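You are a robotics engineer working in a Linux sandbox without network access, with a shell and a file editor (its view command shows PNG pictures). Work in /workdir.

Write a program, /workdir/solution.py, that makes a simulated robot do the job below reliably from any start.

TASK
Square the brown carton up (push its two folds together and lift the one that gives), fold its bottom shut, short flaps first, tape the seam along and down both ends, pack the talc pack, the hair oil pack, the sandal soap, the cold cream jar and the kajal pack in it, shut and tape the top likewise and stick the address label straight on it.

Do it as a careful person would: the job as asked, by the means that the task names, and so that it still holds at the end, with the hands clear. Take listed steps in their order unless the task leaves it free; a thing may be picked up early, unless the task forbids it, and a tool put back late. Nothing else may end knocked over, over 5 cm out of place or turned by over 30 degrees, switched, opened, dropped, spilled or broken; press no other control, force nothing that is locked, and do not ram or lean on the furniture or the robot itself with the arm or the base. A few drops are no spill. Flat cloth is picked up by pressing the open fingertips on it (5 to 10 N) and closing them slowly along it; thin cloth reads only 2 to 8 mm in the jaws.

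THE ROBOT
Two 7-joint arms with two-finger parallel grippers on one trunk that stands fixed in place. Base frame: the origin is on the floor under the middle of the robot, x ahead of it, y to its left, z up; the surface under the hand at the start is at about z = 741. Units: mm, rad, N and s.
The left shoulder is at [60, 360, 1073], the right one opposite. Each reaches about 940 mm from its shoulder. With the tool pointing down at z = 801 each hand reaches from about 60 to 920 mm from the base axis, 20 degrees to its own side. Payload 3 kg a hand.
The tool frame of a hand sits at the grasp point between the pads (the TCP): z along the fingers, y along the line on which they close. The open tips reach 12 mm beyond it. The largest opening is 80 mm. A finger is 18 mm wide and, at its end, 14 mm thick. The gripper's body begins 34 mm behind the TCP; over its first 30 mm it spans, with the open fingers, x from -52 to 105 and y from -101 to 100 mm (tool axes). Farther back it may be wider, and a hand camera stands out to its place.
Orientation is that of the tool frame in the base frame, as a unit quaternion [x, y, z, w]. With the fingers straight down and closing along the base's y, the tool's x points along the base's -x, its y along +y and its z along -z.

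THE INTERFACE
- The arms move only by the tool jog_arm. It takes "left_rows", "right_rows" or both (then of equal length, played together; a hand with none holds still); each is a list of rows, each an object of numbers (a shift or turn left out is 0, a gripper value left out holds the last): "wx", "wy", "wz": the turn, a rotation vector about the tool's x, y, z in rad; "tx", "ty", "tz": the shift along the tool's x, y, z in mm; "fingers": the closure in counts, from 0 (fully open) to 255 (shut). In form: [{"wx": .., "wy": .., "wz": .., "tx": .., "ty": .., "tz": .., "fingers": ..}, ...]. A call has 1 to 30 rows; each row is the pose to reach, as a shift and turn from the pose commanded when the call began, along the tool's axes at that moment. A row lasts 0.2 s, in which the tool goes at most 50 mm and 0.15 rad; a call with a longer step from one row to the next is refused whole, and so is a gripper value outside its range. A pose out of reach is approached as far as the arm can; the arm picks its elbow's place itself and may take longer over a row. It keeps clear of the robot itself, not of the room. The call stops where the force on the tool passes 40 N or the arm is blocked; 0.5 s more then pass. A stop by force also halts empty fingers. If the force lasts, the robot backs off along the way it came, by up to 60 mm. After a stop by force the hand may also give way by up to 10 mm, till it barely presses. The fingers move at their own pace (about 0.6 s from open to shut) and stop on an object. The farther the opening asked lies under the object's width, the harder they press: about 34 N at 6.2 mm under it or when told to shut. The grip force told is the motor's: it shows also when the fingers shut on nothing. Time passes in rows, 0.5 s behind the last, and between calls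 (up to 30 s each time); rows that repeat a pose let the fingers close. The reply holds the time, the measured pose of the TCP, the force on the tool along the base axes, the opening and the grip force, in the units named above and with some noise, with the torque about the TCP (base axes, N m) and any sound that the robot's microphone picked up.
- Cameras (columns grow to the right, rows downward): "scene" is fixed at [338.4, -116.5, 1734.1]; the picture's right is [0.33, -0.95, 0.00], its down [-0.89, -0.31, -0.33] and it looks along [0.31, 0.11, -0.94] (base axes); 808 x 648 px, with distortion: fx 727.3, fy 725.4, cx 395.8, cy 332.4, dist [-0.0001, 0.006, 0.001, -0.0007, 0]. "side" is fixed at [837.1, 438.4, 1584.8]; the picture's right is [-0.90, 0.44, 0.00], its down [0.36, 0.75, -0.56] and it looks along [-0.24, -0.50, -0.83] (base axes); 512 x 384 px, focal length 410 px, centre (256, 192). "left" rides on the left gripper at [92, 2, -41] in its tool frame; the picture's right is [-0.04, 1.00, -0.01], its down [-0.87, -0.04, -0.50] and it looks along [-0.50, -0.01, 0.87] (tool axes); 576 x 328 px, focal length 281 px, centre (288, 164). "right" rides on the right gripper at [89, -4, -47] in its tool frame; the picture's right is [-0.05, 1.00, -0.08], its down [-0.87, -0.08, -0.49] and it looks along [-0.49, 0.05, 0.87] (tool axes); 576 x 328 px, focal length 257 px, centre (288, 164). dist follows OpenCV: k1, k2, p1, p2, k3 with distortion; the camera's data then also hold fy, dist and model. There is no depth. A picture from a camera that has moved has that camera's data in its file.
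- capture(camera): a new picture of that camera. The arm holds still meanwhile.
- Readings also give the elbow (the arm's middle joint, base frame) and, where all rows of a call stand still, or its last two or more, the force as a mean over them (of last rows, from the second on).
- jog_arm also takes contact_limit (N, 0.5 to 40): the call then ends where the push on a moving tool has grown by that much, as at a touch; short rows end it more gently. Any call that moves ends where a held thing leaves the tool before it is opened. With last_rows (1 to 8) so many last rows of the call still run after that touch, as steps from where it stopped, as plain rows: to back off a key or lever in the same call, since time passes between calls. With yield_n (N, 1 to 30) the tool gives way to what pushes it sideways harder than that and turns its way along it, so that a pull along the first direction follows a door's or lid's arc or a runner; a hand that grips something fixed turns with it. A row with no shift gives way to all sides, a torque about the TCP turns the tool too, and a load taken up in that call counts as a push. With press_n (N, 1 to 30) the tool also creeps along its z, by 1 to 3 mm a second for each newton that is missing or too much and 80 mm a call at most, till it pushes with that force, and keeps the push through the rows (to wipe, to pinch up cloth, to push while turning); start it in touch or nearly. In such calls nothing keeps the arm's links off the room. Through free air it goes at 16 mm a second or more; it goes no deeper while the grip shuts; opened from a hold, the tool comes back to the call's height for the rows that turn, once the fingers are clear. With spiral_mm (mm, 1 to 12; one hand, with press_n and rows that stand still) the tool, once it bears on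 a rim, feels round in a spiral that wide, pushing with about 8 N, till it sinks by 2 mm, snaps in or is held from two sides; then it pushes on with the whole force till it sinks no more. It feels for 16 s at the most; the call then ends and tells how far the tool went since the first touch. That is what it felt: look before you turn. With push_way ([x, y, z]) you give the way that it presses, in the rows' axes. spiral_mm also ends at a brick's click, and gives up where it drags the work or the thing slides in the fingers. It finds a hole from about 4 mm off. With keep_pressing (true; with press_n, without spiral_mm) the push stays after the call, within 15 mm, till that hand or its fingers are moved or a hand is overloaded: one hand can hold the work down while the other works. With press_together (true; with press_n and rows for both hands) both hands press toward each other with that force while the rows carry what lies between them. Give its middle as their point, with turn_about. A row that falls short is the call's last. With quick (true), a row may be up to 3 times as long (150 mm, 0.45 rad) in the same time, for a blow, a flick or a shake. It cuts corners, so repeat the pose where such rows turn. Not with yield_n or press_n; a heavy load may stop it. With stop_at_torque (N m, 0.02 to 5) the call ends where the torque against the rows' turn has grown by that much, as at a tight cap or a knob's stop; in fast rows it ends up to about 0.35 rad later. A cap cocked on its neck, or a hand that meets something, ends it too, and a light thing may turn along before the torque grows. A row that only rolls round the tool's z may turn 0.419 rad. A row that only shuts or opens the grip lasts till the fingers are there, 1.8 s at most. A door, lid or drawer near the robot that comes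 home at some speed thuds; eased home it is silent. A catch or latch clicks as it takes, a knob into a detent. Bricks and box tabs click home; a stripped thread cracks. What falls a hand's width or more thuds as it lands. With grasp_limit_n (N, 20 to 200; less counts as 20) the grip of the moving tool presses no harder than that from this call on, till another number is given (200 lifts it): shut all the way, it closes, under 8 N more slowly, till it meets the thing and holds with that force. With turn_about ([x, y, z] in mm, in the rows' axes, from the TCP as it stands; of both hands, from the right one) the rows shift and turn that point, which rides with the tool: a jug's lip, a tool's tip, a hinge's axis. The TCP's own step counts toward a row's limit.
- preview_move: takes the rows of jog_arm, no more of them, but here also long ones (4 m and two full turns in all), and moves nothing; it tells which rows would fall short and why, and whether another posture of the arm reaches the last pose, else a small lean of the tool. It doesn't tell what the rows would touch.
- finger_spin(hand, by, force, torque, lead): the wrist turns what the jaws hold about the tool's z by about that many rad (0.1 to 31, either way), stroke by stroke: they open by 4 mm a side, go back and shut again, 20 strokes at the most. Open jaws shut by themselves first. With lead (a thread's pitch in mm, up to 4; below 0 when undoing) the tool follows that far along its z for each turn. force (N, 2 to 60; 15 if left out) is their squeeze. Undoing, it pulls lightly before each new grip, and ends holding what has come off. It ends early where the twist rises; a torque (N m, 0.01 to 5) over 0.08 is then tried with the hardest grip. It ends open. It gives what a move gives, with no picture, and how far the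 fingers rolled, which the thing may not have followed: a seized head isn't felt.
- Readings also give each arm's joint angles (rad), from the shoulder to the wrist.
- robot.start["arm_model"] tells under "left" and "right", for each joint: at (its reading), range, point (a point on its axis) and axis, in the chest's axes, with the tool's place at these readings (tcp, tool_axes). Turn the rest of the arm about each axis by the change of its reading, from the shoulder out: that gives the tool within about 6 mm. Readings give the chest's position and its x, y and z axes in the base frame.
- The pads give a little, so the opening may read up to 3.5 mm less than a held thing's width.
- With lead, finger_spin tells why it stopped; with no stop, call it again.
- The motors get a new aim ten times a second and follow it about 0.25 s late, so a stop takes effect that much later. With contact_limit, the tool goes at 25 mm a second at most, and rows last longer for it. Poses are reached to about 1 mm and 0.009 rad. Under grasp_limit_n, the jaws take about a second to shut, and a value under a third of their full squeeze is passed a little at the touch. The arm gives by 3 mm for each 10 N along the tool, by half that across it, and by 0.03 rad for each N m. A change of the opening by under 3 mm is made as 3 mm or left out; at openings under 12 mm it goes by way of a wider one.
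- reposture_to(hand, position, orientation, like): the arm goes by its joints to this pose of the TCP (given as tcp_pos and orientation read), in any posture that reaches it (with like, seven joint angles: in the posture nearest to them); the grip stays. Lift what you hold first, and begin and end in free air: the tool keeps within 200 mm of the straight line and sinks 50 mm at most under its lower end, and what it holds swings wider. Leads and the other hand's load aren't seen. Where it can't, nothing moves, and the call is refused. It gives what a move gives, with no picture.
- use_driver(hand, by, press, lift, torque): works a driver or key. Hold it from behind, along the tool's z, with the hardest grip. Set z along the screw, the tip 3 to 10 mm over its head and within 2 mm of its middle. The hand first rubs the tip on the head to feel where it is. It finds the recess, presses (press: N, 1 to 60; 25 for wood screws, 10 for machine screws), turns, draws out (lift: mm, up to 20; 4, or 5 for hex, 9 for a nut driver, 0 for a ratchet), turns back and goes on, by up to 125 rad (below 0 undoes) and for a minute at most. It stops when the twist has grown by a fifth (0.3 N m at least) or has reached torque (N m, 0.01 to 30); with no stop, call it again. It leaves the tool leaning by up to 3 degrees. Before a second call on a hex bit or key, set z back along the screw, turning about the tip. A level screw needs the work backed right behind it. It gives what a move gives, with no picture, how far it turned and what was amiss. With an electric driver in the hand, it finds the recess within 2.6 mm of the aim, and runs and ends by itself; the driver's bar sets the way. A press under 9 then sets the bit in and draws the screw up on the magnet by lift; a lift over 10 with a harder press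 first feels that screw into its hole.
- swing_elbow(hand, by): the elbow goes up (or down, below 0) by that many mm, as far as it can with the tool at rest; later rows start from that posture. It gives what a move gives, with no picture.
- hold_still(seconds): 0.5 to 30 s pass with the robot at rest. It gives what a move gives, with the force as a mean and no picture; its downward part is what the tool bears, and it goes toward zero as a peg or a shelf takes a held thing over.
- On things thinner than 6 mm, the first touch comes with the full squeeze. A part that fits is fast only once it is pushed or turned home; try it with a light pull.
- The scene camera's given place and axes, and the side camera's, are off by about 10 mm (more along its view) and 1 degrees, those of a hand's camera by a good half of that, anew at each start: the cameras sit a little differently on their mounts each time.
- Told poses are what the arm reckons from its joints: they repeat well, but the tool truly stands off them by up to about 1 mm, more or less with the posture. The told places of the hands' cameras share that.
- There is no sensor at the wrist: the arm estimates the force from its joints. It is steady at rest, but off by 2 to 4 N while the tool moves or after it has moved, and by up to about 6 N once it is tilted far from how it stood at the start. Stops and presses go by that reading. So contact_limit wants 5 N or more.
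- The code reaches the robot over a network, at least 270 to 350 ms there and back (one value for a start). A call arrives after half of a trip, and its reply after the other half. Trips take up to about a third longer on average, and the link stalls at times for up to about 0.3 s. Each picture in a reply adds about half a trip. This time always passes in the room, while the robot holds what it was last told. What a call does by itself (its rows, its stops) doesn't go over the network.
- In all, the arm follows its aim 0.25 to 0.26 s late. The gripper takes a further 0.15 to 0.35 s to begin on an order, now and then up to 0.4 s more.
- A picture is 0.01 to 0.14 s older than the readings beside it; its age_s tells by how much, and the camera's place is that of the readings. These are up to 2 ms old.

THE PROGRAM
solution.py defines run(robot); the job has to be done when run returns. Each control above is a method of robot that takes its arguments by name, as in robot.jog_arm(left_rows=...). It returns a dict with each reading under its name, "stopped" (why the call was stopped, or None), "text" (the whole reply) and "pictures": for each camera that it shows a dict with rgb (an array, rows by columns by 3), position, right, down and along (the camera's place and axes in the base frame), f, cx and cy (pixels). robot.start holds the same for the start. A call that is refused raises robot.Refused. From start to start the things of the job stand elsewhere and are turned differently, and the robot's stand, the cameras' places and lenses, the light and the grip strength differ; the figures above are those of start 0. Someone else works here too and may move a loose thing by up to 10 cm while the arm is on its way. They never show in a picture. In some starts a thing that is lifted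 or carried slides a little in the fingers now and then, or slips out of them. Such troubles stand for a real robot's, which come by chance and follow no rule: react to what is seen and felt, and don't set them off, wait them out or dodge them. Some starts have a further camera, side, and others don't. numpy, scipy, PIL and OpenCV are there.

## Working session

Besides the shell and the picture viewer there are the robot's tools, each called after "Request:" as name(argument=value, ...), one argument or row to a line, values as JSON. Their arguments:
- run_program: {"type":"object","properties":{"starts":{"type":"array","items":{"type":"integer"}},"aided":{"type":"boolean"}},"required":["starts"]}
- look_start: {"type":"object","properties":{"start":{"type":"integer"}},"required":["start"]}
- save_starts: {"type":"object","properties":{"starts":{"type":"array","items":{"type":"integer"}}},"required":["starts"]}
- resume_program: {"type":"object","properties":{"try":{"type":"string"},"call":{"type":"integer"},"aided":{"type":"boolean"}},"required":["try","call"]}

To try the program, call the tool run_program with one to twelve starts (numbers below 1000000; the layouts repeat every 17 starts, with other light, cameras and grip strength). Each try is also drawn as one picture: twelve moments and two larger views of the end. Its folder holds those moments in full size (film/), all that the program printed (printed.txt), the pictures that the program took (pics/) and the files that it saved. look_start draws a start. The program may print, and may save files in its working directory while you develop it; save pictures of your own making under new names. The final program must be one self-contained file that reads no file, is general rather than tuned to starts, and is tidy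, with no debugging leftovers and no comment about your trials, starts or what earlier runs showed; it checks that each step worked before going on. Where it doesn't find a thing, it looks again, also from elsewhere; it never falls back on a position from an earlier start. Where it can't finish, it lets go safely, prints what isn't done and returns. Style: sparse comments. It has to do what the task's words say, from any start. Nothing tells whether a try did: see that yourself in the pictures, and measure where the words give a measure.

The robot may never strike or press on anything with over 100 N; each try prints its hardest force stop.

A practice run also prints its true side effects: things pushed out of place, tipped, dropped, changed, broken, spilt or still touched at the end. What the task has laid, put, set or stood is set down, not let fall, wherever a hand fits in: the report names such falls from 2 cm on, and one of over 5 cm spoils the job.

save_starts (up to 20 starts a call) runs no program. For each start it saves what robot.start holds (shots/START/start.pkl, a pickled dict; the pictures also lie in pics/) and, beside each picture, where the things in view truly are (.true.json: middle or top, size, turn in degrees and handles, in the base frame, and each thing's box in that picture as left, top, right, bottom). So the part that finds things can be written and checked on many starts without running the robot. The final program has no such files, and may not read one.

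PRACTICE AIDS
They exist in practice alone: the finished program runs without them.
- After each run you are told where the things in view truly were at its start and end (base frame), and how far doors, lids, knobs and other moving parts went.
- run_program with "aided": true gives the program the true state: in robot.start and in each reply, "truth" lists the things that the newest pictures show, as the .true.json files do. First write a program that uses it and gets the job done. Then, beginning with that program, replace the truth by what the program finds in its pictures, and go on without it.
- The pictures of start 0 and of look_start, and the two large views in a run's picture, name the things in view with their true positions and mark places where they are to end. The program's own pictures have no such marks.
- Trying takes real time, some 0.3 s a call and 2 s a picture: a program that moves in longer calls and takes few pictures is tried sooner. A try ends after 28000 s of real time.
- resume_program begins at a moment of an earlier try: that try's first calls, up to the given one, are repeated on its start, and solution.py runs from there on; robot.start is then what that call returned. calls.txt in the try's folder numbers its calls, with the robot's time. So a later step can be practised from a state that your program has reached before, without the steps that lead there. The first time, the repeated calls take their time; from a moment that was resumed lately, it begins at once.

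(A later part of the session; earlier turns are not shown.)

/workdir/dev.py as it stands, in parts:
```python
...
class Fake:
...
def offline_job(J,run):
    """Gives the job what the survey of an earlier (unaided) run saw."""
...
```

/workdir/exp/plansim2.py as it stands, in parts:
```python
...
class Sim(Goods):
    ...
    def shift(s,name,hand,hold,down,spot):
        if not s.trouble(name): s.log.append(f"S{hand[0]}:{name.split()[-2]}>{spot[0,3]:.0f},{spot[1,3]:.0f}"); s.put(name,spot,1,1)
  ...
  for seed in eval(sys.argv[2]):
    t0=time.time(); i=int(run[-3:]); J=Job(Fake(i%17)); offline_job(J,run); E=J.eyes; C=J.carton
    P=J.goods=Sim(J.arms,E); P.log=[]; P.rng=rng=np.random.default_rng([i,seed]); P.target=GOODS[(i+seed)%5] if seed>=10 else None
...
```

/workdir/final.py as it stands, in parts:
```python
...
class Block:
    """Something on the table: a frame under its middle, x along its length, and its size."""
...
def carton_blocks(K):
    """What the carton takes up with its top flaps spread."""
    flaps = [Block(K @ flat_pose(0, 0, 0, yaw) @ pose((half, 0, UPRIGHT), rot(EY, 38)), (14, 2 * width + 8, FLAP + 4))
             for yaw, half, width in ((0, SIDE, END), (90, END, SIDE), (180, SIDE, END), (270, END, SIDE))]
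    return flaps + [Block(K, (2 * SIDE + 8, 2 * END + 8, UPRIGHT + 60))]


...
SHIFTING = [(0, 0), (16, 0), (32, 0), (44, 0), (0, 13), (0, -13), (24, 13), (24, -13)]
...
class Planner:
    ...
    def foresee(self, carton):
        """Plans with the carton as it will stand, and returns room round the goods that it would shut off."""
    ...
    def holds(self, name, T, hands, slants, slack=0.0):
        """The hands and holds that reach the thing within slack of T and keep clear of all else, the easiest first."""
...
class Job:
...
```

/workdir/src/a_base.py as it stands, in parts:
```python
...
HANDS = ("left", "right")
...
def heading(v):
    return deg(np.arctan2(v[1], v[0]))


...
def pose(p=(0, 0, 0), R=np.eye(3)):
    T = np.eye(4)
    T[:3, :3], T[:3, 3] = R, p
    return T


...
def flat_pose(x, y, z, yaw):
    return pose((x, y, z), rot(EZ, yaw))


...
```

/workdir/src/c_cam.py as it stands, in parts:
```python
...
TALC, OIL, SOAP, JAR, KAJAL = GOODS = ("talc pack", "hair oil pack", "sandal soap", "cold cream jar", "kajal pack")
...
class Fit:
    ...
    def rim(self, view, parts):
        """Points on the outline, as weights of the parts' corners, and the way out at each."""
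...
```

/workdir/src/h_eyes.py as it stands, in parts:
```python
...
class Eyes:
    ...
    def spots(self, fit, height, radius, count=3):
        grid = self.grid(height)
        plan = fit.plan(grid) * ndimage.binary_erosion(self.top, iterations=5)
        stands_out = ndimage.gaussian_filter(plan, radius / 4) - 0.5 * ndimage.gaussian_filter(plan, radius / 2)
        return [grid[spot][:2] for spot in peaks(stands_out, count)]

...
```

```bash
cd /workdir && ls runs/126_start23457 | head -20; cat runs/126_start23457/printed.txt; ls runs/126_start23457/pics | head -60; cat runs/126_start104730/printed.txt; cat dev.py
```

```text
calls.txt
film
film.png
pics
printed.txt
solution.py
Trying to square the carton up: no hand gets at the sandal soap.
Trying to square the carton up: no hand gets at the sandal soap.
Trying to square the carton up: no hand gets at the sandal soap.
Trying to square the carton up: no hand gets at the sandal soap.
Not done: square the carton up; stand it bottom up; fold the bottom shut; tape the bottom; turn the carton over; spread the long flaps; turn the carton round; spread the short flaps; pack the talc pack; pack the hair oil pack; pack the sandal soap; pack the cold cream jar; pack the kajal pack; raise the long flaps; fold the top shut; tape the top; stick the label on; press the label down; put the tape gun back.
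000_left.json
000_left.png
000_right.json
000_right.png
000_scene.json
000_scene.png
000_side.json
000_side.png
007_left.json
007_left.png
011_left.json
011_left.png
015_left.json
015_left.png
017_left.json
017_left.png
020_left.json
020_left.png
025_right.json
025_right.png
027_right.json
027_right.png
031_right.json
031_right.png
035_right.json
035_right.png
037_right.json
037_right.png
040_right.json
040_right.png
045_right.json
045_right.png
060_right.json
060_right.png
063_right.json
063_right.png
072_right.json
072_right.png
076_right.json
076_right.png
093_right.json
093_right.png
099_right.json
099_right.png
104_right.json
104_right.png
121_right.json
121_right.png
127_right.json
127_right.png
135_left.json
135_left.png
140_left.json
140_left.png
147_right.json
147_right.png
153_right.json
153_right.png
158_right.json
158_right.png
Trying to square the carton up: no hand gets at the kajal pack.
Trying to square the carton up: no hand gets at the kajal pack.
Trying to square the carton up: no hand gets at the kajal pack.
Trying to square the carton up: no hand gets at the kajal pack.
Not done: square the carton up; stand it bottom up; fold the bottom shut; tape the bottom; turn the carton over; spread the long flaps; turn the carton round; spread the short flaps; pack the talc pack; pack the hair oil pack; pack the sandal soap; pack the cold cream jar; pack the kajal pack; raise the long flaps; fold the top shut; tape the top; stick the label on; press the label down; put the tape gun back.
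import glob, time, pickle, os, json
for _f in sorted(glob.glob('/workdir/src/*.py')):
    exec(compile(open(_f).read(), _f, 'exec'))
np.set_printoptions(precision=1, suppress=True, linewidth=200)
STD = ('stops so far','taken','time_s','left_','right_','chest','left joints','right joints')
def extra(r):
    return ' | '.join(l for l in r['text'].split('\n') if not l.startswith(STD)).replace('the force on the tool changed by as much as was asked; the commanded pose now lies on the row\'s line, as far along as the tool got','touch')
class Log:
    """Prints a line for each call."""
    def __init__(s, robot, quiet=False):
        s.r = robot; s.start = robot.start;
        if 'arm_model' not in s.start: s.start = {**s.start, 'arm_model': pickle.load(open('/workdir/shots/0/start.pkl','rb'))['arm_model']}
        if 'left_tcp_pos' not in s.start: s.start = {**s.start, **robot.hold_still(seconds=0.5)}
        s.Refused = robot.Refused; s.n = 0; s.T = {}; s.quiet = quiet; s.trace=None; s.frame=np.eye(4)
        s.note(robot.start)
    def note(s, r):
        s.seen = [t['name'] for t in r.get('truth') or []]
        for t in r.get('truth') or []: s.T[t['name']] = t
    def __getattr__(s, name):
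        f = getattr(s.r, name)
        def g(**k):
            r = f(**k); s.n += 1; s.note(r); s.held(r); s.wallgap(name,k,r)
            hs = [h for h in HANDS if h+'_rows' in k or k.get('hand') == h] or ([] if name == 'capture' else HANDS)
            if s.trace and name!='capture' and s.trace[0]<=s.n<=s.trace[1]: s.line(r)
            if s.quiet==2 or s.quiet and extra(r) in ('','heard: rip'): return r
            if name == 'preview_move': print(f'  [{s.n}] preview', r['text']); return r
            print(f"  [{s.n}] {r.get('time_s')} {name} {k.get('camera','')}", *[f"{h[0].upper()} {np.array(r[h+'_tcp_pos'])} F{np.array(r[h+'_force'])} w{r[h+'_grip_width']}" for h in hs], 'STOP' if r['stopped'] else '', extra(r), flush=True)
            return r
        return g
    def held(s, r):
        A=s.__dict__.get('A'); H=s.__dict__.setdefault('H',{})
        for h in HANDS:
            if A is None or h+'_tcp_pos' not in r: continue
            T=inv(pose(r[h+'_tcp_pos'],Rotation.from_quat(r[h+'_orientation']).as_matrix()))
            c={n:apply(T,[s.T[n]['centre']]+list(s.T[n].get('handles') or [])).ravel() for n in s.seen if n in GOODS or 'gun' in n}
            if h not in A.taken or not c: H[h]=c; continue
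            n=min(c,key=lambda n:np.linalg.norm(c[n][-3:]))
            if n in H[h] and 2.2<np.abs(c[n]-H[h][n]).max() and not ("gun" in n and c[n][3:]@c[n][3:]<50**2): print(f'   [{s.n}] slid {n}',c[n]-H[h][n],r[h+'_grip_force']); H[h]=c
    def wallgap(s, name, k, r):
        A=s.__dict__.get('A'); E=s.__dict__.get('E')
        if A is None or E.rim is None or not ('right_rows' in k or k.get('hand')=='right'): return
        q0,q1=A.joints('right'),np.array(r['right_joint angles']); y=0
        for u in np.linspace(0,1,9) if name=='reposture_to' else [1]:
            T,P,_=A.chain['right'].forward(q0+u*(q1-q0)); y=min(y,apply(T,HAND)[:,1].min(),P[:,1].min()-70)
        if y<E.rim[:,0,1].min()-55: print(f'   [{s.n}] near wall {name} {y-E.rim[:,0,1].min():.0f}')
    def line(s, r):
        B,a,fl=true_box(s); Fi=inv(s.frame); f=lambda v:' '.join(f'{x:.1f}' for x in v)
        o=[f'[{s.n}]']+[f"{h[0].upper()} {f(apply(Fi,r[h+'_tcp_pos']))} F {f(Fi[:3,:3]@r[h+'_force'])} |" for h in HANDS]+[f'a={a:.0f}']
        if B is not None: B=Fi@B; o+=[f(B[:3,3]),f'yaw{heading(B[:3,0]):.0f} xz{deg(np.arcsin(B[2,0])):.0f} zz{deg(np.arcsin(np.clip(B[2,2],-1,1))):.0f}']
        if s.__dict__.get('q'): o+=[' '.join(f'{x:.1f}' for x in r[s.q+'_joint angles'])]
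        print(*o,' '.join(f'{k}{v}' for k,v in sorted(fl.items()) if abs(v)>1 and not (k[1]=='b' and v>87)),'STOP' if r['stopped'] else '',*re.findall(r"heard: (.*)", r["text"]),flush=True)
    def wall(s):
        for n in s.seen:
            if n.endswith('wall'): return 180-s.T[n]['now'] if 'back' in n else s.T[n]['now']
    def carton(s, *more):
        o = []
        for n in s.seen:
            t = s.T[n]
            if 'now' in t: o.append(f"{''.join(w[0] for w in n.split()[2:])}={t['now']:.0f}")
            elif n in ('brown carton',) or 'tape' in n or n in more: o.append(f"[{n} {t.get('centre', t.get('top'))} yaw {t.get('yaw')} tilt {t.get('tilt')} {t.get('handles','')}]")
        print('   truth:', *o)
def load(png):
    d = json.load(open(png[:-4]+'.json')); d['rgb'] = cv2.imread(png)[..., ::-1]
    return View(d, png[:-4].split('_')[-1])
def save(name, rgb): cv2.imwrite(name, np.ascontiguousarray(rgb[..., ::-1]))
def planimg(v, F, x0, x1, y0, y1, s=3, g=20):
    """x to the right, y up"""
    im = cv2.remap(v.rgb, v.project(apply(F,np.stack(np.meshgrid(np.arange(x0, x1, 1/s), np.arange(y1, y0, -1/s),0),-1)[:,:,0])).astype(np.float32),None,cv2.INTER_CUBIC)
    for x in range(int(np.ceil(x0/g))*g, int(x1), g):
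        cv2.putText(im, str(x), (int((x-x0)*s)-8, 10), 0, 0.33, (255,255,0), 1)
        for y in range(int(np.ceil(y0/g))*g, int(y1), g):
            cv2.circle(im, (int((x-x0)*s), int((y1-y)*s)), 1, (0,255,255), -1)
    for y in range(int(np.ceil(y0/g))*g, int(y1), g): cv2.putText(im, str(y), (0, int((y1-y)*s)+4), 0, 0.33, (255,255,0), 1)
    return im
def mount(robot, A, h):
    return inv(pose(robot.start[h+'_tcp_pos'], Rotation.from_quat(robot.start[h+'_orientation']).as_matrix())) @ View(robot.start['pictures'][h]).T
def campose(Tc, at, d, up, dist):
    z = unit(d); dn = -unit(np.array(up)-z*(z@np.array(up)))
    return pose(np.array(at) - z*dist, np.column_stack([np.cross(dn,z),dn,z])) @ inv(Tc)

class Fake:
    Refused=ValueError
    def __init__(s,i): s.start=pickle.load(open(f'/workdir/shots/{i}/start.pkl','rb'))
def truth0(i):
    T={}
    for f in glob.glob(f'/workdir/shots/{(i+17)%34}/pics/*.true.json')+glob.glob(f'/workdir/shots/{i%34}/pics/*.true.json'):
        for t in json.load(open(f))['things']: T[t['name']]=t
    if 'label feeder' not in T:
        l=T['address label']; T['label feeder']=dict(centre=list(apply(flat_pose(*l['centre'],l['yaw']+90),(26,0,-38))),yaw=l['yaw'],size=[120,118,75])
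    return T
def postures(C, poses, n=60, seed=0):
    rng=np.random.default_rng(seed); out=[]
    for _ in range(n):
        q=rng.uniform(C.low*.7,C.high*.7); q[0]*=.6; q[2]*=.7
        q,m=C.solve(poses[0],q,60)
        if m>1: continue
        for k in range(8): q,m=C.solve(poses[0],q)
        qe,room=C.follow(q,poses)
        out.append((room,q,qe,C.forward(q)[1][3],C.forward(qe)[1][3]))
    return sorted(out,key=lambda o:-o[0])
def repo(A,h,poses):
    o=[o for o in postures(A.chain[h],poses,40) if min(o[3][2],o[4][2])>1090]
    q0=A.joints(h)
    o.sort(key=lambda o:-min(o[0],.4)+.03*np.abs(o[1]-q0).sum())
    T=poses[0]
    r=A.call('reposture_to',hand=h,position=T[:3,3].tolist(),orientation=Rotation.from_matrix(T[:3,:3]).as_quat().tolist(),like=o[0][1].tolist())
    A.cmd[h]=T
    print('   posture',round(o[0][0],2),o[0][1],'got',A.joints(h))
def repo(A,h,poses,zmin=1090,n=40):
    C=A.chain[h]
    o=[o for o in postures(C,poses,n) if min(o[3][2],o[4][2])>zmin]
    q0=A.joints(h)
    o.sort(key=lambda o:-min(o[0],.4)+.03*np.abs(o[1]-q0).sum())
    goto_q(A,h,o[0][1],poses[0])
    print('   posture',round(o[0][0],2),o[0][1],'got',A.joints(h))
def goto_q(A,h,q1,T1,depth=0):
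    C=A.chain[h]
    try:
        A.call('reposture_to',hand=h,position=T1[:3,3].tolist(),orientation=Rotation.from_matrix(T1[:3,:3]).as_quat().tolist(),like=q1.tolist())
        A.cmd[h]=T1
    except A.robot.Refused as e:
        print('   refused',depth,e)
        if depth>2: raise
        qm=(A.joints(h)+q1)/2
        Tm=C.forward(qm)[0]; print('   mid was at',Tm[:3,3])
        Tm[:3,3]=(A.cmd[h][:3,3]+T1[:3,3])/2+(0,0,40)
        qm,miss=C.solve(Tm,qm,40)
        goto_q(A,h,qm,C.forward(qm)[0],depth+1); goto_q(A,h,q1,T1,depth+1)
def true_box(robot):
    """Frame at the middle of the tube: x to the left wall, y front to back, z bottom to top; wall angle; flap angles."""
    T={n:robot.T[n] for n in robot.seen}; a=robot.wall()
    if a is None: a=getattr(robot,'_a',90) if '_a' in robot.__dict__ else 90
    robot.__dict__['_a']=a
    d=np.array([-np.cos(rad(a)),np.sin(rad(a)),0]); n=np.array([d[1],-d[0],0])
    C={'front':-75*d-2*EY,'back':75*d+2*EY,'left':110*EX+2*n,'right':-110*EX-2*n}
    N={'front':-EY,'back':EY,'left':n,'right':-n}
    P,Q,fl=[],[],{}
    for w,c in C.items():
        t=T.get('brown carton' if w=='front' else f'brown carton {w} wall')
        if t: P.append(c);Q.append(t['centre'])
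        for e,s in (('top',1),('bottom',-1)):
            t=T.get(f'brown carton {w} {e} flap')
            if t:
                p=c+s*EZ*(48 if w in('front','back') else 44); P+=[p,p+38*(s*EZ*np.cos(rad(t['now']))-N[w]*np.sin(rad(t['now'])))]; Q+=[t['pivot'],t['centre']]; fl[w[0]+e[0]]=round(t['now'])
    if len(P)<3: return None,a,fl
    P,Q=np.array(P),np.array(Q); R=Rotation.align_vectors(Q-Q.mean(0),P-P.mean(0))[0].as_matrix()
    return pose(Q.mean(0)-R@P.mean(0),R),a,fl
def say(robot,A,*w):
    B,a,fl=true_box(robot)
    print(*w,'L',A.force('left'),'R',A.force('right'),f'a={a:.0f}',*(() if B is None else (B[:3,3].round().astype(int),f'yaw{heading(B[:3,0]):.0f} xz{deg(np.arcsin(B[2,0])):.0f} zz{deg(np.arcsin(B[2,2])):.0f}')),' '.join(f'{k}{v}' for k,v in sorted(fl.items()) if v),flush=True)

class TrueEyes:
    """Stands in for the vision while the moves are worked out."""
    def __init__(s, arms): s.arms=arms; s.r=arms.robot; s.table=s.r.T['brown carton']['foot_top_z'][0] if 'brown carton' in s.r.T else None
    def stock(s,i):
        T=truth0(i); s.goods={n:s.block(T[n]) for n in GOODS}
        s.fixed={'feeder':[s.block(T['label feeder']),Block(s.block(T['address label']).T,(80,118,77))]}
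    def block(s,t): return Block(flat_pose(*t['centre'][:2],s.table,t['yaw']),t['size'])
    def on_table(s,P): return P[:,0].min()>570 and P[:,1].max()<300 and P[:,0].max()<900
    def good(s,name,hand):
        s.arms.call('capture',camera=hand); b=s.block(s.r.T[name]); was=s.goods[name]
        y=heading(was.T[:,0]); b.T=flat_pose(*b.T[:3,3],y if name==JAR else y+wrap(heading(b.T[:,0])-y,180))
        print('   good',name,hand,b.T[:2,3],round(heading(b.T[:,0])),s.r.n); s.goods[name]=b; return b
    def flat(s):
        A=s.arms
        if A.cmd['right'][2,3]<900: A.go({'right':shifted(A.cmd['right'],(0,0,230))})
        A.call('capture',camera='right')
        if 'brown carton' not in s.r.seen: A.call('capture',camera='side')
        t=s.r.T['brown carton']; F=flat_pose(*t['centre'][:2],s.table,t['yaw']+90)@pose((0,-75,0)); print('flat',F[:2,3],round(heading(F[:,0]))); return F
    def gun(s,near):
        A=s.arms
        A.bring('right',[pose((660,-600,s.table+320),DOWN)] if near is None else [pose((min(near[0,3]-70,700),near[1,3],s.table+320),DOWN)]); A.call('capture',camera='right')
        if 'red tape gun' not in s.r.seen: print('gun not seen',s.r.seen); return near
        t=s.r.T['red tape gun']; print('gun',t['handles'][0],t['yaw']); return flat_pose(*t['handles'][0],t['yaw'])
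    def box(s,near,*w):
        s.arms.call('capture',camera='scene'); B,a,fl=true_box(s.r)
        K=flat_pose(*B[:2,3],s.table,heading(near[:,0])+wrap(heading(B[:,0])-heading(near[:,1]),180)); o=inv(near)@K
        print(*w,f'[{s.r.n}] a={a:.0f} yaw {heading(K[:,0]):.0f} off',o[:2,3],round(heading(o[:,0]),1),*[f'{k}{v}' for k,v in sorted(fl.items()) if abs(v)>1 and not (k[1]=='b' and v>87)]); return K

def rooms(make, hands=HANDS, Ws=((635,-280,748),(680,-280,730)), w=8):
    A=Arms(Fake(0)); o=[]
    for h in hands:
        for W in Ws:
            way=make(flat_pose(*W,w)); way=[x[h] if isinstance(x,dict) else x for x in way]
            q,r=A.chain[h].posture([A.above(h,way[0])]+way,A.joints(h)); o.append(f'{h[0]}{r:.2f}(q7 {q[6]:.1f})')
    return ' '.join(o)

def hand_views(run): return [load(f) for f in sorted(glob.glob(run+'/pics/*.png')) if f[:-4].split('_')[-1] in HANDS]
def overlay(v, fit, numbers, z=3, like=None, half=None, base=None):
    parts=fit.parts(numbers); w,n=fit.rim(v,parts); px=v.project(w@np.vstack(parts))
    im=v.rgb if like is None else np.dstack([np.nan_to_num(like*255,nan=c) for c in (0,0,120)]).astype(np.uint8)
    im=cv2.resize(im,None,fx=z,fy=z,interpolation=cv2.INTER_CUBIC) if base is None else base
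    for p in px: cv2.circle(im,tuple(np.int32(((p+.5)*z-.5)*16)),12 if z>1 else 6,(0,255,255),-1,shift=4)
    if half:
        c=np.int32(np.clip(v.project(np.vstack(parts)).mean(0),half,np.array([576,328])-half)*z); im=im[c[1]-half*z:c[1]+half*z,c[0]-half*z:c[0]+half*z]
    return im
def offline_job(J,run):
    """Gives the job what the survey of an earlier (unaided) run saw."""
    f=run+'/survey.pkl'; E=J.eyes
    if not os.path.exists(f):
        V=unfinger(run,hand_views(run)[2:13])
        for v in V: v.colours=E.colours[v.hand]
        E.look_round=lambda aside=0: V; J.survey(); del E.look_round
        pickle.dump(({a:getattr(E,a) for a in 'colours offset tone rim top table'.split()},{n:(b.T,b.size) for n,b in E.goods.items()},
                     {n:[(b.T,b.size) for b in l] for n,l in E.fixed.items()},J.label,J.bench,J.gun.home,J.gun.park,J.carton.K),open(f,'wb'))
    D,g,fx,J.label,J.bench,J.gun.home,J.gun.park,J.carton.K=pickle.load(open(f,'rb')); E.__dict__.update(D)
    E.goods.update({n:Block(*b) for n,b in g.items()}); E.fixed.update({n:[Block(*b) for b in l] for n,l in fx.items()})
    J.gun.G=J.gun.park; E.fixed['gun']=gun_blocks(J.gun.G); J.arms.high=E.table+315
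def unfinger(run,V,opening=80):
    for v in V:
        M=pose((90,0,-44),DOWN.T@load(f'{run}/pics/000_{v.hand}.png').T[:3,:3])
        v.clear=v.cover([apply(v.T@inv(M),finger(s,opening)) for s in (1,-1)],14)==0
    return V
def prepared(run):
    V=unfinger(run,hand_views(run)[2:13]); E=Eyes(None)
    for v in V: v.colours=E.colours[v.hand]
    E.adjust(V); return E,V
def sees(v,p): return np.isfinite(sample(v.log,v.project(np.array([[p]],float)))).all()

def debug_run(robot, state=None, first=None, last=99, prep=None, retry=True):
    """state: pickle saved after a step of an earlier try (resume at that call)."""
    robot=Log(robot,1); J=Job(robot); robot.E=E=J.eyes; robot.A=A=J.arms; acc=E.accept
    def err(a,b,p=360): o=inv(b)@a; return f'e({o[0,3]:.1f} {o[1,3]:.1f} {wrap(heading(o[:,0]),p):.1f})'
    def accept(w,fits,least):
        n,q=max(fits,key=lambda f:f[1]); T=flat_pose(*n[:4]); o=''; S={k:robot.T[k] for k in robot.seen}
        try:
            if w=='carton':
                B,a,fl=true_box(robot); o=err(T,flat_pose(*B[:3,3],heading(B[:,0])-90),180)+f' a{a:.0f} '+' '.join(f'{k}{v}' for k,v in sorted(fl.items()) if abs(v)>1 and not (k[1]=='b' and v>87))
            elif w=='flat carton': t=S['brown carton']; o=err(T,flat_pose(*t['centre'],t['yaw']+90)@pose((0,-75,0)))+f" dz{n[2]-t['foot_top_z'][0]:.1f}"
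            elif w=='tape gun': t=S['red tape gun']; o=err(T,flat_pose(*t['handles'][0],t['yaw']))
            elif 'label' in w: t=robot.T['address label']; o=err(T,flat_pose(*t['centre'],t['yaw']+90))
            else: t=robot.T[w]; o=err(T,flat_pose(*t['centre'],t['yaw']),180 if w!=JAR else .01)
        except Exception: pass
        print(f'   [{robot.n}] see {w}',*[f'{v:.0f}' for v in n[[0,1,3]]],n[4:].round().astype(int),f'q{100*q:.0f}',o,flush=True)
        return acc(w,fits,least)
    E.accept=accept
    keys=dict(eyes='colours offset tone rim top goods fixed table',carton='K top flaps',gun='G home park',arms='high',self='label bench')
    part=lambda p:J if p=='self' else getattr(J,p); k0=0
    if state:
        k0,robot.n,D=pickle.load(open(state,'rb'))
        for (p,a),v in D.items():
            if a=='goods': E.goods.update({n:Block(*b) for n,b in v.items()})
            elif a=='fixed': E.fixed.update({n:[Block(*b) for b in l] for n,l in v.items()})
            else: setattr(part(p),a,v)
    if prep: prep(J,robot)
    t0=time.time()
    def saved(k,step,what):
        def go():
            print(f'== {k} {what} [{robot.n}] {A.last["time_s"]:.0f}s real {time.time()-t0:.0f}',flush=True)
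            try: step()
            except Exception as e:
                import traceback
                print('   !!',*[f'{os.path.basename(f.filename)[2:-3]}:{f.lineno}' for f in traceback.extract_tb(e.__traceback__)[1:]]); raise
            D={(p,a):getattr(part(p),a) for p,l in keys.items() for a in l.split()}
            D['eyes','goods']={n:(b.T,b.size) for n,b in E.goods.items()}; D['eyes','fixed']={n:[(b.T,b.size) for b in l] for n,l in E.fixed.items()}
            pickle.dump((k+1,robot.n,D),open(f'state{k+1:02}.pkl','wb'))
        return go
    steps=[(w,saved(k,s,w)) for k,(w,s) in enumerate(J.steps())][k0 if first is None else first:last+1]
    if retry: J.steps=lambda:steps; J.run()
    else:
        for w,s in steps: s()
    print('END',A.last['time_s'],round(time.time()-t0))
class Tee:
    def __init__(s): s.f=open('log.txt','w'); s.L=''
    def write(s,t): s.f.write(t); s.L+=t
    def flush(s): s.f.flush()
def quiet_run(robot,tail=4,**k):
    import sys,traceback
    out=sys.stdout; sys.stdout=T=Tee()
    try: debug_run(robot,**k)
    except Exception as e: traceback.print_exc(file=T,limit=-3); print('ERR',repr(e))
    finally: T.flush(); sys.stdout=out
    L=T.L.splitlines(); print(*[l[:110] for l in L[:-tail] if l.startswith(('Trying','Letting','Not done'))][:6],*[l[:200] for l in L[-tail:]],sep='\n')
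def restored(run,k):
    _,n,D=pickle.load(open(f'{run}/state{k:02}.pkl','rb')); E=Eyes(None)
    for a in 'colours offset tone rim top table'.split(): setattr(E,a,D.get(('eyes',a),E.colours))
    E.goods={n:Block(*b) for n,b in D['eyes','goods'].items()}; E.fixed={n:[Block(*b) for b in l] for n,l in D['eyes','fixed'].items()}
    return E,D,n
def pics_before(run,E,n,count=2):
    calls=[int(l.split()[0]) for l in open(run+'/calls.txt') if 'capture' in l]; fs=sorted([f for f in glob.glob(run+'/pics/*.png') if '/000_' not in f],key=lambda f:int(f.split('/')[-1].split('_')[0]))
    fs=[f for f,c in zip(fs,calls[-len(fs):]) if c<=n][-count:]; V=[load(f) for f in fs]
    for v in V: v.T=v.T@E.offset[v.hand]; v.log=v.log-E.tone[v.hand]; v.colours=E.colours[v.hand]
    return V
```

View /workdir/runs/126_start23457/film.png

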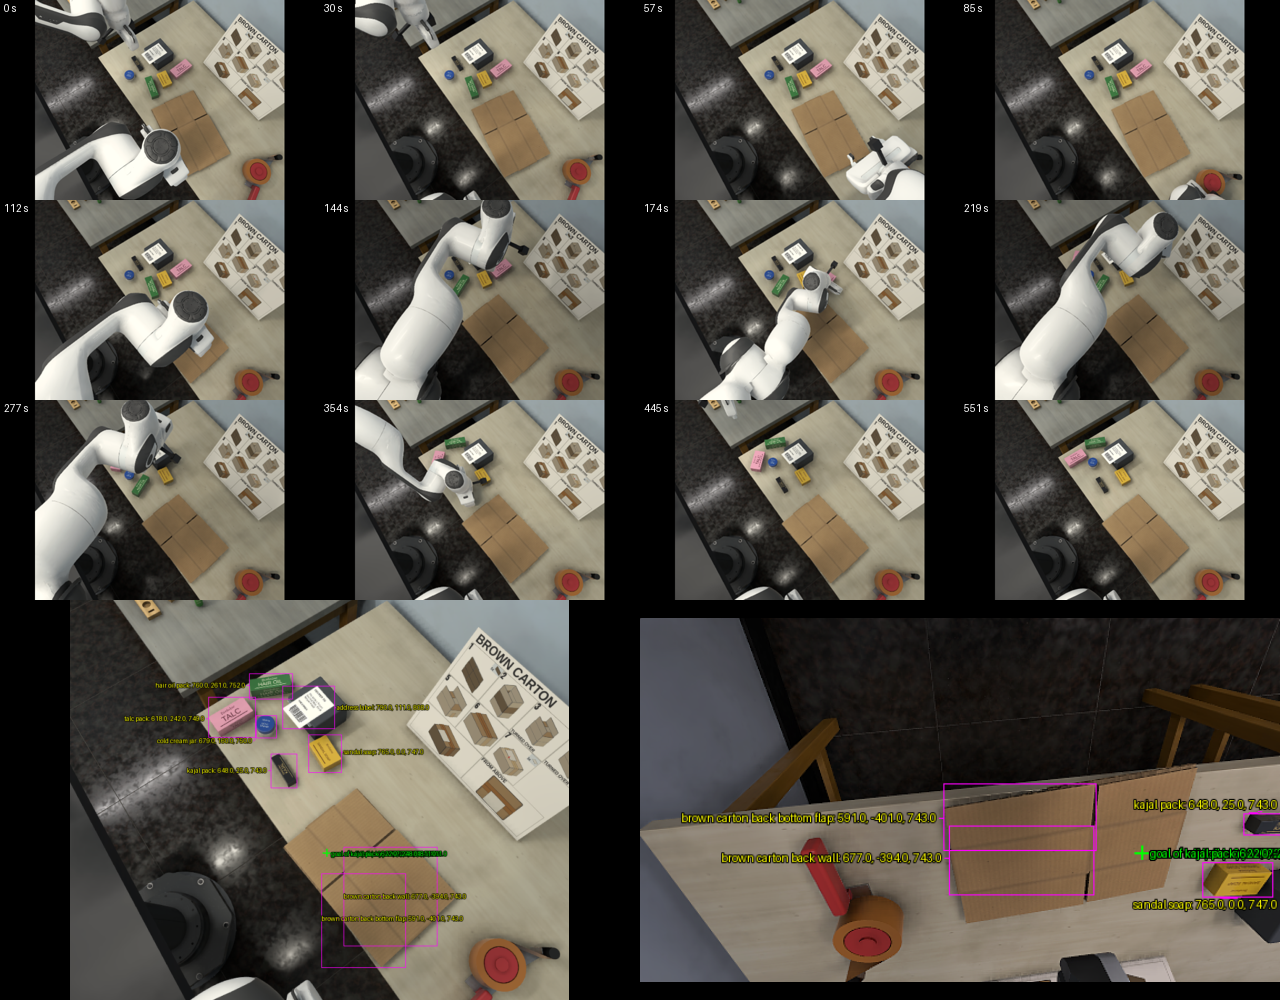

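```bash
cd /workdir && sed -i "s/i=int(run\[-3:\])/i=int(run.split('start')[1])/" exp/plansim2.py && cat > exp/p23457.py <<'EOF'
import sys; sys.path.insert(0,'/workdir')
from dev import *
J=Job(Fake(14)); offline_job(J,'/workdir/runs/126_start23457'); E=J.eyes; P=J.goods.plan
print('bench',J.bench[:3,3],'rim',E.rim[:,0].astype(int).tolist())
for n,b in E.goods.items(): print(n,b.T[:2,3],round(heading(b.T[:,0])),b.size)
for n,p in {SOAP:(765,0,-95),KAJAL:(648,25,87),JAR:(679,160,0),TALC:(618,242,-25),OIL:(760,261,-60)}.items():
    E.goods[n]=Block(flat_pose(p[0],p[1],E.table,p[2]),E.goods[n].size)
E.fixed['carton']=[Block(J.bench@pose((0,-40,0)),(252,374,14))]
room=[Block(J.bench,(270,500,100))]+P.foresee(carton_blocks(J.bench))
print(len(room),P.holds(SOAP,E.goods[SOAP].T,HANDS,SHIFTING))
for apart in (30,12): print(apart,[(int(T[0,3]),int(T[1,3]),round(heading(T[:,0]))) for T in P.spots(SOAP,room,apart)])
print(P.shift(SOAP,room))
EOF
python3 exp/p23457.py; time python3 exp/plansim2.py '126_start23457' 'range(6)' v
```

```text
   gun 5897 q0.93 / 1733 q0.29
bench [ 660.  -280.   733.6] rim [[998, 308], [986, 320], [922, 320], [586, 316], [554, 312], [542, 300], [558, -788], [578, -908], [590, -920], [738, -920], [986, -912], [998, -900]]
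talc pack [871.6 -21.3] 4 [111.7  56.2  31.4]
hair oil pack [681.7 -21. ] 75 [115.1  39.4  38. ]
sandal soap [764.5 -19.6] 80 [83.9 53.4 27.9]
cold cream jar [623.1 105.3] 0 [51.7 51.7 34.1]
kajal pack [699.4 148.7] 87 [89.5 25.2 20.1]
1 [('right', (180, 32, 0)), ('right', (180, 44, 0)), ('right', (180, 16, 0)), ('right', (180, 24, -13))]
30 [(820, -20, 0), (820, -40, -60), (820, -60, -60)]
12 [(820, 0, 0), (820, -20, 0), (820, -20, -60), (820, -40, -60), (820, -60, -60)]
None
23457 14 0 | Sr:oil>640,20 Dr:talc>848,-112 Sr:talc>620,220 Dr:sandal>785,-17 Dl:sandal>784,-7 Dr:sandal>766,-16 Dr:sandal>759,-32 Dr:sandal>780,-33 Sl:oil>760,260 Sr:sandal>680,20 | ok Sl:oil>640,240 ok ok ok Dl:kajal>631,214 Sl:kajal>640,220 ok 25s
23457 14 1 | Sr:oil>640,20 Dr:talc>848,-113 Sr:talc>620,220 Dr:sandal>784,-20 Dl:sandal>769,-3 Dl:sandal>761,-18 Dr:sandal>779,-18 Dl:sandal>757,-32 Dr:sandal>780,-30 Dr:sandal>794,-35 Sl:oil>760,260 Sr:sandal>680,20 | ok Sl:oil>640,240 ok ok ok Dl:kajal>631,217 Sl:kajal>640,220 ok 31s
23457 14 2 | Sr:oil>640,20 Dr:talc>846,-113 Sr:talc>640,240 Dr:sandal>785,-21 Dl:sandal>772,-5 Sl:oil>800,280 Sr:sandal>680,20 | ok Sl:oil>640,240 ok ok ok Dl:kajal>633,217 Sl:kajal>640,220 ok 16s
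23457 14 3 | Sr:oil>640,20 Dr:talc>847,-112 Sr:talc>640,240 Dr:sandal>785,-19 Dl:sandal>776,-7 Dr:sandal>772,-6 Dr:sandal>758,-27 Dr:sandal>775,-32 Dr:sandal>795,-29 Dr:sandal>784,-13 Dr:sandal>768,-12 Dr:sandal>788,-15 Dr:sandal>781,-7 Dr:sandal>765,-8 Dr:sandal>757,-33 Sl:sandal>760,240 | ok ok Sl:sandal>640,240 ok ok Dl:kajal>633,215 Sl:kajal>620,220 ok 39s
23457 14 4 | Sr:oil>640,20 Dr:talc>847,-114 Sr:talc>640,240 Dl:sandal>763,-2 Sl:oil>800,280 Dl:kajal>668,27 Sl:cream>680,160 Sl:talc>640,260 FAIL no hand gets at the sandal soap 46s [641. 260.]1
23457 14 5 | Sr:oil>640,20 Dr:talc>848,-112 Sr:talc>640,240 Dr:sandal>785,-20 Sl:oil>800,280 Sr:sandal>680,20 | ok Sl:oil>640,240 ok ok ok Dl:kajal>631,216 Sl:kajal>640,220 ok 14s
real	2m52.439s
user	2m52.376s
sys	0m0.060s
```

```bash
cd /workdir && cat ed.py && python3 -m cProfile -s cumtime exp/plansim2.py '126_start23457' '[4]' v 2>&1 | head -40 | cut -c1-170; ls -d runs/1[0-2]*_start[3-9]?? runs/126* | while read d; do s=${d##*start}; [ -f $d/survey.pkl ] && echo -n "${d#runs/}:$((s%17)) "; done
```

```text
def sub(f,*pairs):
    f='/workdir/'+(f if '/' in f or f=='dev.py' else 'src/'+f); s=open(f).read()
    for a,b in zip(pairs[::2],pairs[1::2]):
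        assert s.count(a)==1,(s.count(a),a)
        s=s.replace(a,b)
    open(f,'w').write(s)
def between(f,a,b,new):
    f='/workdir/src/'+f; s=open(f).read(); assert s.count(a)==1,(s.count(a),a)
    i=s.index(a); j=s.index(b,i) if b else len(s); open(f,'w').write(s[:i]+new+s[j:])
23457 14 4 | Sr:oil>640,20 Dr:talc>847,-114 Sr:talc>640,240 Dl:sandal>763,-2 Sl:oil>800,280 Dl:kajal>668,27 Sl:cream>680,160 Sl:talc>640,260 FAIL no hand gets at the sand
         66606331 function calls (66587709 primitive calls) in 65.116 seconds

   Ordered by: cumulative time

   ncalls  tottime  percall  cumtime  percall filename:lineno(function)
    537/1    0.005    0.000   65.117   65.117 {built-in method builtins.exec}
        1    0.000    0.000   65.117   65.117 plansim2.py:1(<module>)
        1    0.000    0.000   64.470   64.470 i_job.py:36(fetch_flat)
        2    0.000    0.000   64.463   32.231 g_goods.py:204(make_room)
        9    0.000    0.000   64.318    7.146 g_goods.py:193(ease)
       20    0.003    0.000   64.311    3.216 g_goods.py:183(move)
       20    0.008    0.000   36.282    1.814 g_goods.py:68(shift)
   116565    0.067    0.000   28.307    0.000 d_shapes.py:51(clearance)
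   254297    0.230    0.000   28.291    0.000 {built-in method builtins.min}
   905590    0.476    0.000   28.061    0.000 d_shapes.py:52(<genexpr>)
       15    0.008    0.001   27.975    1.865 g_goods.py:102(draw)
   789025    6.004    0.000   26.340    0.000 d_shapes.py:39(distance)
       15    0.672    0.045   26.095    1.740 g_goods.py:86(touches)
      467    0.297    0.001   23.249    0.050 g_goods.py:57(spots)
      155    0.000    0.000   13.333    0.086 b_arms.py:146(reaches)
      155    0.002    0.000   13.333    0.086 b_arms.py:143(room)
      155    0.014    0.000   13.327    0.086 a_kin.py:74(posture)
    10072    2.339    0.000   11.768    0.001 a_kin.py:38(solve)
  2715650   10.325    0.000   10.325    0.000 {method 'reduce' of 'numpy.ufunc' objects}
   117795    0.304    0.000    8.451    0.000 d_shapes.py:46(footprint)
   117800    0.899    0.000    7.739    0.000 d_shapes.py:13(lattice)
  1371016    3.337    0.000    7.597    0.000 _linalg.py:2623(norm)
   964650    0.365    0.000    6.993    0.000 {method 'max' of 'numpy.ndarray' objects}
   964650    0.221    0.000    6.628    0.000 _methods.py:41(_amax)
     1544    0.069    0.000    6.389    0.004 a_kin.py:58(follow)
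   130136    1.382    0.000    4.706    0.000 numeric.py:1556(cross)
   789025    2.320    0.000    4.517    0.000 a_base.py:62(inv)
    79065    3.730    0.000    4.297    0.000 a_kin.py:18(forward)
   945773    3.826    0.000    3.976    0.000 a_base.py:66(apply)
   117800    0.607    0.000    3.505    0.000 _function_base_impl.py:5134(meshgrid)
  1129794    1.210    0.000    3.221    0.000 a_base.py:56(pose)
    35274    0.111    0.000    3.190    0.000 a_base.py:78(aim)
   103381    0.078    0.000    3.108    0.000 h_eyes.py:130(on_table)
   256334    0.559    0.000    3.098    0.000 a_base.py:52(rot)
103_start401:10 103_start404:13 103_start408:0 103_start409:1 103_start410:2 103_start411:3 103_start412:4 103_start415:7 104_start402:11 104_start403:12 104_start405:14 104_start406:15 104_start407:16 104_start413:5 104_start414:6 104_start416:8 104_start417:9 111_start510:0 111_start511:1 111_start512:2 111_start513:3 111_start514:4 111_start515:5 111_start516:6 111_start517:7 111_start518:8 111_start519:9 111_start520:10 111_start521:11 119_start523:13 119_start533:6 126_start23457:14 
```

```bash
cd /workdir && cat src/f_tape.py
```

```text
# ---------------------------------------------------------------- the tape gun
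# Its frame lies in the middle of the handle, x toward the head, z up as it lies.

HANDLE_Z = 29.0
ROLLER = pose((234, -32, 0))
NOSE = np.vstack([drum(234, -32, 12, (-25, 25)), (236, -39, -HANDLE_Z)])
TAPING_GRIP = pose((53, 0, 0), rot(EY, 9) @ DOWN)
SLIDING_GRIPS = [pose((x, 0, 0), rot(EX, roll) @ rot(EY, -lean) @ DOWN) for roll in (0, -13, 13) for x, lean in ((53, 6), (20, 22))]
LOWERING = ((10, 40, 380), (32, 95, 306), (32, 85, 280), (26, 10, 258), (18, -60, 202), (4, -44, 50))
STRIP = 18  # The tape is heard to rip once for each 19 mm.


def gun_blocks(G):
    parts = (((7, 0), (132, 26, 44)), ((133, 26), (110, 110, 60)), ((210, -20), (76, 54, 58)))
    return [Block(G @ pose((*at, -HANDLE_Z)), size) for at, size in parts]


def rearing(G):
    """Stands the gun up with its nose on the table; lifted level, it would pivot between the fingers."""
    reared, way = G @ pose((-60, 0, 0), rot(EY, 50) @ rot(EX, 70) @ TAPING_GRIP[:3, :3]), []
    for s in np.linspace(0, 1, 14):
        T = shifted(blend(G @ TAPING_GRIP, reared, s), 200 * s * (2 - s) * EY)
        lowest = apply(T @ inv(TAPING_GRIP), NOSE)[:, 2].min()
        way.append(shifted(T, (G[2, 3] - HANDLE_Z - lowest + 3 + 8 * s * s) * EZ))
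    return way


def end_grip(facing, lean=0, x=-44, height=24):
    return pose((x, 0, height - HANDLE_Z), rot(EY, -lean) @ rot(EZ, facing) @ DOWN)


def rolling(K, y, z, angle, longer=0):
    """The hand that has the roller there over the seam, with the gun that steep."""
    x = -cos(angle) * EY - sin(angle) * EZ
    return K @ pose((0, y, z) - longer * x, np.column_stack([x, np.cross(-EX, x), -EX])) @ inv(ROLLER) @ TAPING_GRIP


class Gun:
    def __init__(self, arms, eyes):
        self.arms, self.eyes = arms, eyes
        self.G = self.home = self.park = self.roller = None
        self.laid = 0

    def take(self, grip, then, force=200):
        arms, G = self.arms, self.G
        arms.bring("right", [G @ grip, then], 50)
        arms.go({"right": shifted(G @ grip, 45 * EZ)})
        arms.go({"right": G @ grip}, step=5, contact_limit=12)
        arms.take("right", 22, force)

    def lay(self, grip, goal):
        self.arms.set_down("right", goal @ grip, 33)
        self.G, self.eyes.fixed["gun"] = goal, gun_blocks(goal)

    def shift(self, goal):
        for _ in range(6):
            self.G, flipped = self.eyes.gun(self.G)
            if close(self.G, goal, 12, 0.08) and not flipped:
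                return
            grip = next((g for room, g in product((0.05, -0.01), SLIDING_GRIPS)
                         if self.arms.reaches("right", [self.G @ g, goal @ g], room)), None)
            if flipped or grip is None or not any(close(self.G, G, 120, 0.7) for G in (self.home, self.park)):
                self.retrieve(flipped)
            else:
                self.take(grip, goal @ grip)
                self.arms.go({"right": [shifted(G @ grip, 18 * EZ) for G in (self.G, goal)]}, step=12, turn=0.06)
                self.lay(grip, goal)
        raise Failed("the tape gun doesn't stay where it is laid")

    def retrieve(self, flipped):
        """Takes a fallen gun lightly by its handle's end, so that it hangs and can be laid down any way round."""
        arms, G, park = self.arms, self.G, self.park
        for lean, facing in product((0, -14), (0, 180)):
            grip = end_grip(facing, lean)
            hand = outline(arms.chain["right"], G @ grip, 50)
            if clearance(hand, self.eyes.fixed["carton"]) > 0 and hand[:, 1].min() > park[1, 3] - 140 and arms.reaches("right", [G @ grip]):
                break
        else:
            return self.drag(flipped)
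        height = 390 if G[1, 3] < park[1, 3] + 300 else 590
        down = [park @ end_grip(facing + 180 * flipped, *place) for place in LOWERING]
        hanging, turned = (pose((620, park[1, 3] + 110, self.eyes.table + height), T[:3, :3]) for T in (G @ end_grip(facing), down[0]))
        self.take(grip, hanging, 20)
        arms.go({"right": [arms.above("right", G @ grip), hanging]}, step=12, turn=0.06)
        arms.bring("right", [turned] + down, step=20, turn=0.08)
        arms.go({"right": down}, step=10, turn=0.05)
        self.lay(end_grip(facing + 180 * flipped, height=HANDLE_Z), park)

    def drag(self, flipped):
        """Draws it into the open with the fingertips on its head."""
        arms, G = self.arms, self.G
        head = apply(G, (130, -20 if flipped else 26, 57 - HANDLE_Z))
        out = (head - arms.chain["right"].shoulder) * (1, 1, 0)
        lean = np.clip((np.linalg.norm(out) - 815) / 3.5, 0, 20)
        touch = flat_pose(*head, heading(out)) @ pose((-30, 0, 0), rot(EY, -lean) @ DOWN) @ pose((0, 0, -12))
        dx, dy, _ = self.park[:3, 3] + (50, 75, 0) - apply(G, (60, 0, 0))
        way = [np.array([min(dx, 0) / 4, dy, 0]), np.array([dx, dy, 0])]
        arms.bring("right", [touch] + [shifted(touch, by) for by in way], 0)
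        arms.go({"right": shifted(touch, 16 * EZ)}, step=25)
        arms.move({"right": shifted(touch, -14 * EZ)}, step=3, contact_limit=5)
        arms.move({"right": [arms.cmd["right"]] * 7 + [shifted(arms.cmd["right"], by) for by in way]}, step=6, press_n=10)
        self.G = shifted(G, way[-1])

    def tape(self, K):
        """K lies on the carton's top. The left hand holds the flaps down astride the seam, and later the carton beside it."""
        arms = self.arms
        self.shift(self.park)
        self.take(TAPING_GRIP, rearing(self.G)[-1])
        park, up = self.G, rearing(self.G)
        aloft = pose((*up[-1][:2, 3], K[2, 3] + 230), rolling(K, 0, 0, 70)[:3, :3])
        astride = K @ pose((0, 60, 0), rot(EX, 48) @ aim(-EY, -EZ)) @ pose((-9, 0, -12))
        beside = K @ pose((64, 22, 0), rot(EZ, -90) @ rot(EX, 48) @ aim(-EY, -EZ) @ rot(EX, -20)) @ pose((-9, 14, -12))
        arms.go({"right": up + [aloft]}, step=20, turn=0.06)
        arms.bring("left", [astride, beside], 80)
        arms.go({"left": shifted(astride, 75 * EZ)})
        self.hold_down(astride)
        stroke = [rolling(K, *p) for p in ((-140, 45, 120), (-140, -45, 145), (-END, 12, 100), (END, 12, 65), (126, -42, 14))]
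        arms.bring("right", stroke, step=25, turn=0.08)
        arms.go({"right": stroke[:2]}, step=20, turn=0.08)
        try:
            self.lay_strip(K, astride, beside)
        finally:
            if "right" in arms.taken:
                y, z, angle = self.roller
                arms.go({"right": [rolling(K, 1.2 * y, z, angle), rolling(K, 1.2 * y, 70, 80)][int(abs(y) < END - 5):]}, step=12, turn=0.08)
                arms.bring("right", [aloft] + up[::-4], step=25, turn=0.08)
                arms.go({"left": shifted(arms.cmd["left"], 80 * EZ)}, step=15)
                arms.go({"right": [shifted(T, 13 * EZ) for T in up[::-1]]}, step=20, turn=0.08)
                self.lay(TAPING_GRIP, park)

    def hold_down(self, touch):
        arms = self.arms
        free = arms.force("left")[2]
        for depth in range(8, 24, 3):
            arms.go({"left": shifted(touch, -depth * EZ)}, step=6)
            if arms.force("left")[2] - free > 21:
                break

    def lay_strip(self, K, astride, beside):
        """Up the far end, along the seam and down the near end; then the gun tips onto its blade.
        It points at what it presses, since a push across it pries the fingers open."""
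        arms, before, longer = self.arms, self.laid, 0
        lightest = 3.5 if before else -1.0

        def roll(*places):
            arms.heard, self.roller = [], places[-1]
            try:
                arms.go({"right": [rolling(K, *p, longer) for p in places]}, step=7, turn=0.06)
            finally:
                self.laid += arms.heard.count("rip")

        def stick(place, stations, first, depth, ends=()):
            """Rolls from station to station, pressing deeper wherever no tape is heard to come off."""
            deepest = 12
            for k, station in enumerate(stations, first):
                enough = min(self.laid, k) + 1
                for trial in np.arange(depth, deepest):
                    roll(place(station, trial))
                    if k < before:
                        self.laid = before
                    if self.laid >= enough:
                        depth, deepest = trial, min(trial + 6, 12)
                        break
                print(f" {station:.0f}:{trial:.0f}:{self.laid}", end="")  # DEBUG
                if self.laid < k:
                    raise Failed("the tape doesn't come off the gun")
            if self.laid == k:  # Two rips may sound as one.
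                roll(*[place(s, depth + 2) for s in (*ends, station)])
            self.laid = max(k + 1, before)
            return depth

        def top(y, depth):
            return y, 12 - depth, np.interp(y, (-105, 0, 100), (100, 90, 70))

        seam = np.linspace(-105, 105, 12)
        depth = stick(lambda z, d: (d - 126, z, 145), (-45, -28, -11), 0, 1.5 if before else -8, (-49,))
        roll((depth - 129, -5, 145))
        longer = max(-depth, 0)
        roll((-125, 8, 130), (-120, 13, 115), (-END, 14, 100))
        depth = stick(top, seam[:4], 3, lightest)
        arms.go({"left": [shifted(T, 25 * EZ) for T in (astride, beside)]}, step=20, opening=(80, 0))
        self.hold_down(beside)
        stick(top, seam[4:], 7, depth)
        roll((END, 14, 58), (125, 11, 44), (131, 2, 28), (131, -11, 14))
        depth = stick(lambda z, d: (126 - d, z, 14), (-11, -27, -42), 15, lightest, (-47,))
        for angle in range(34, 70, 5):
            roll((126 - depth, -42, angle))
            if "snap" in arms.heard:
                break
        print(" cut", angle)  # DEBUG
```

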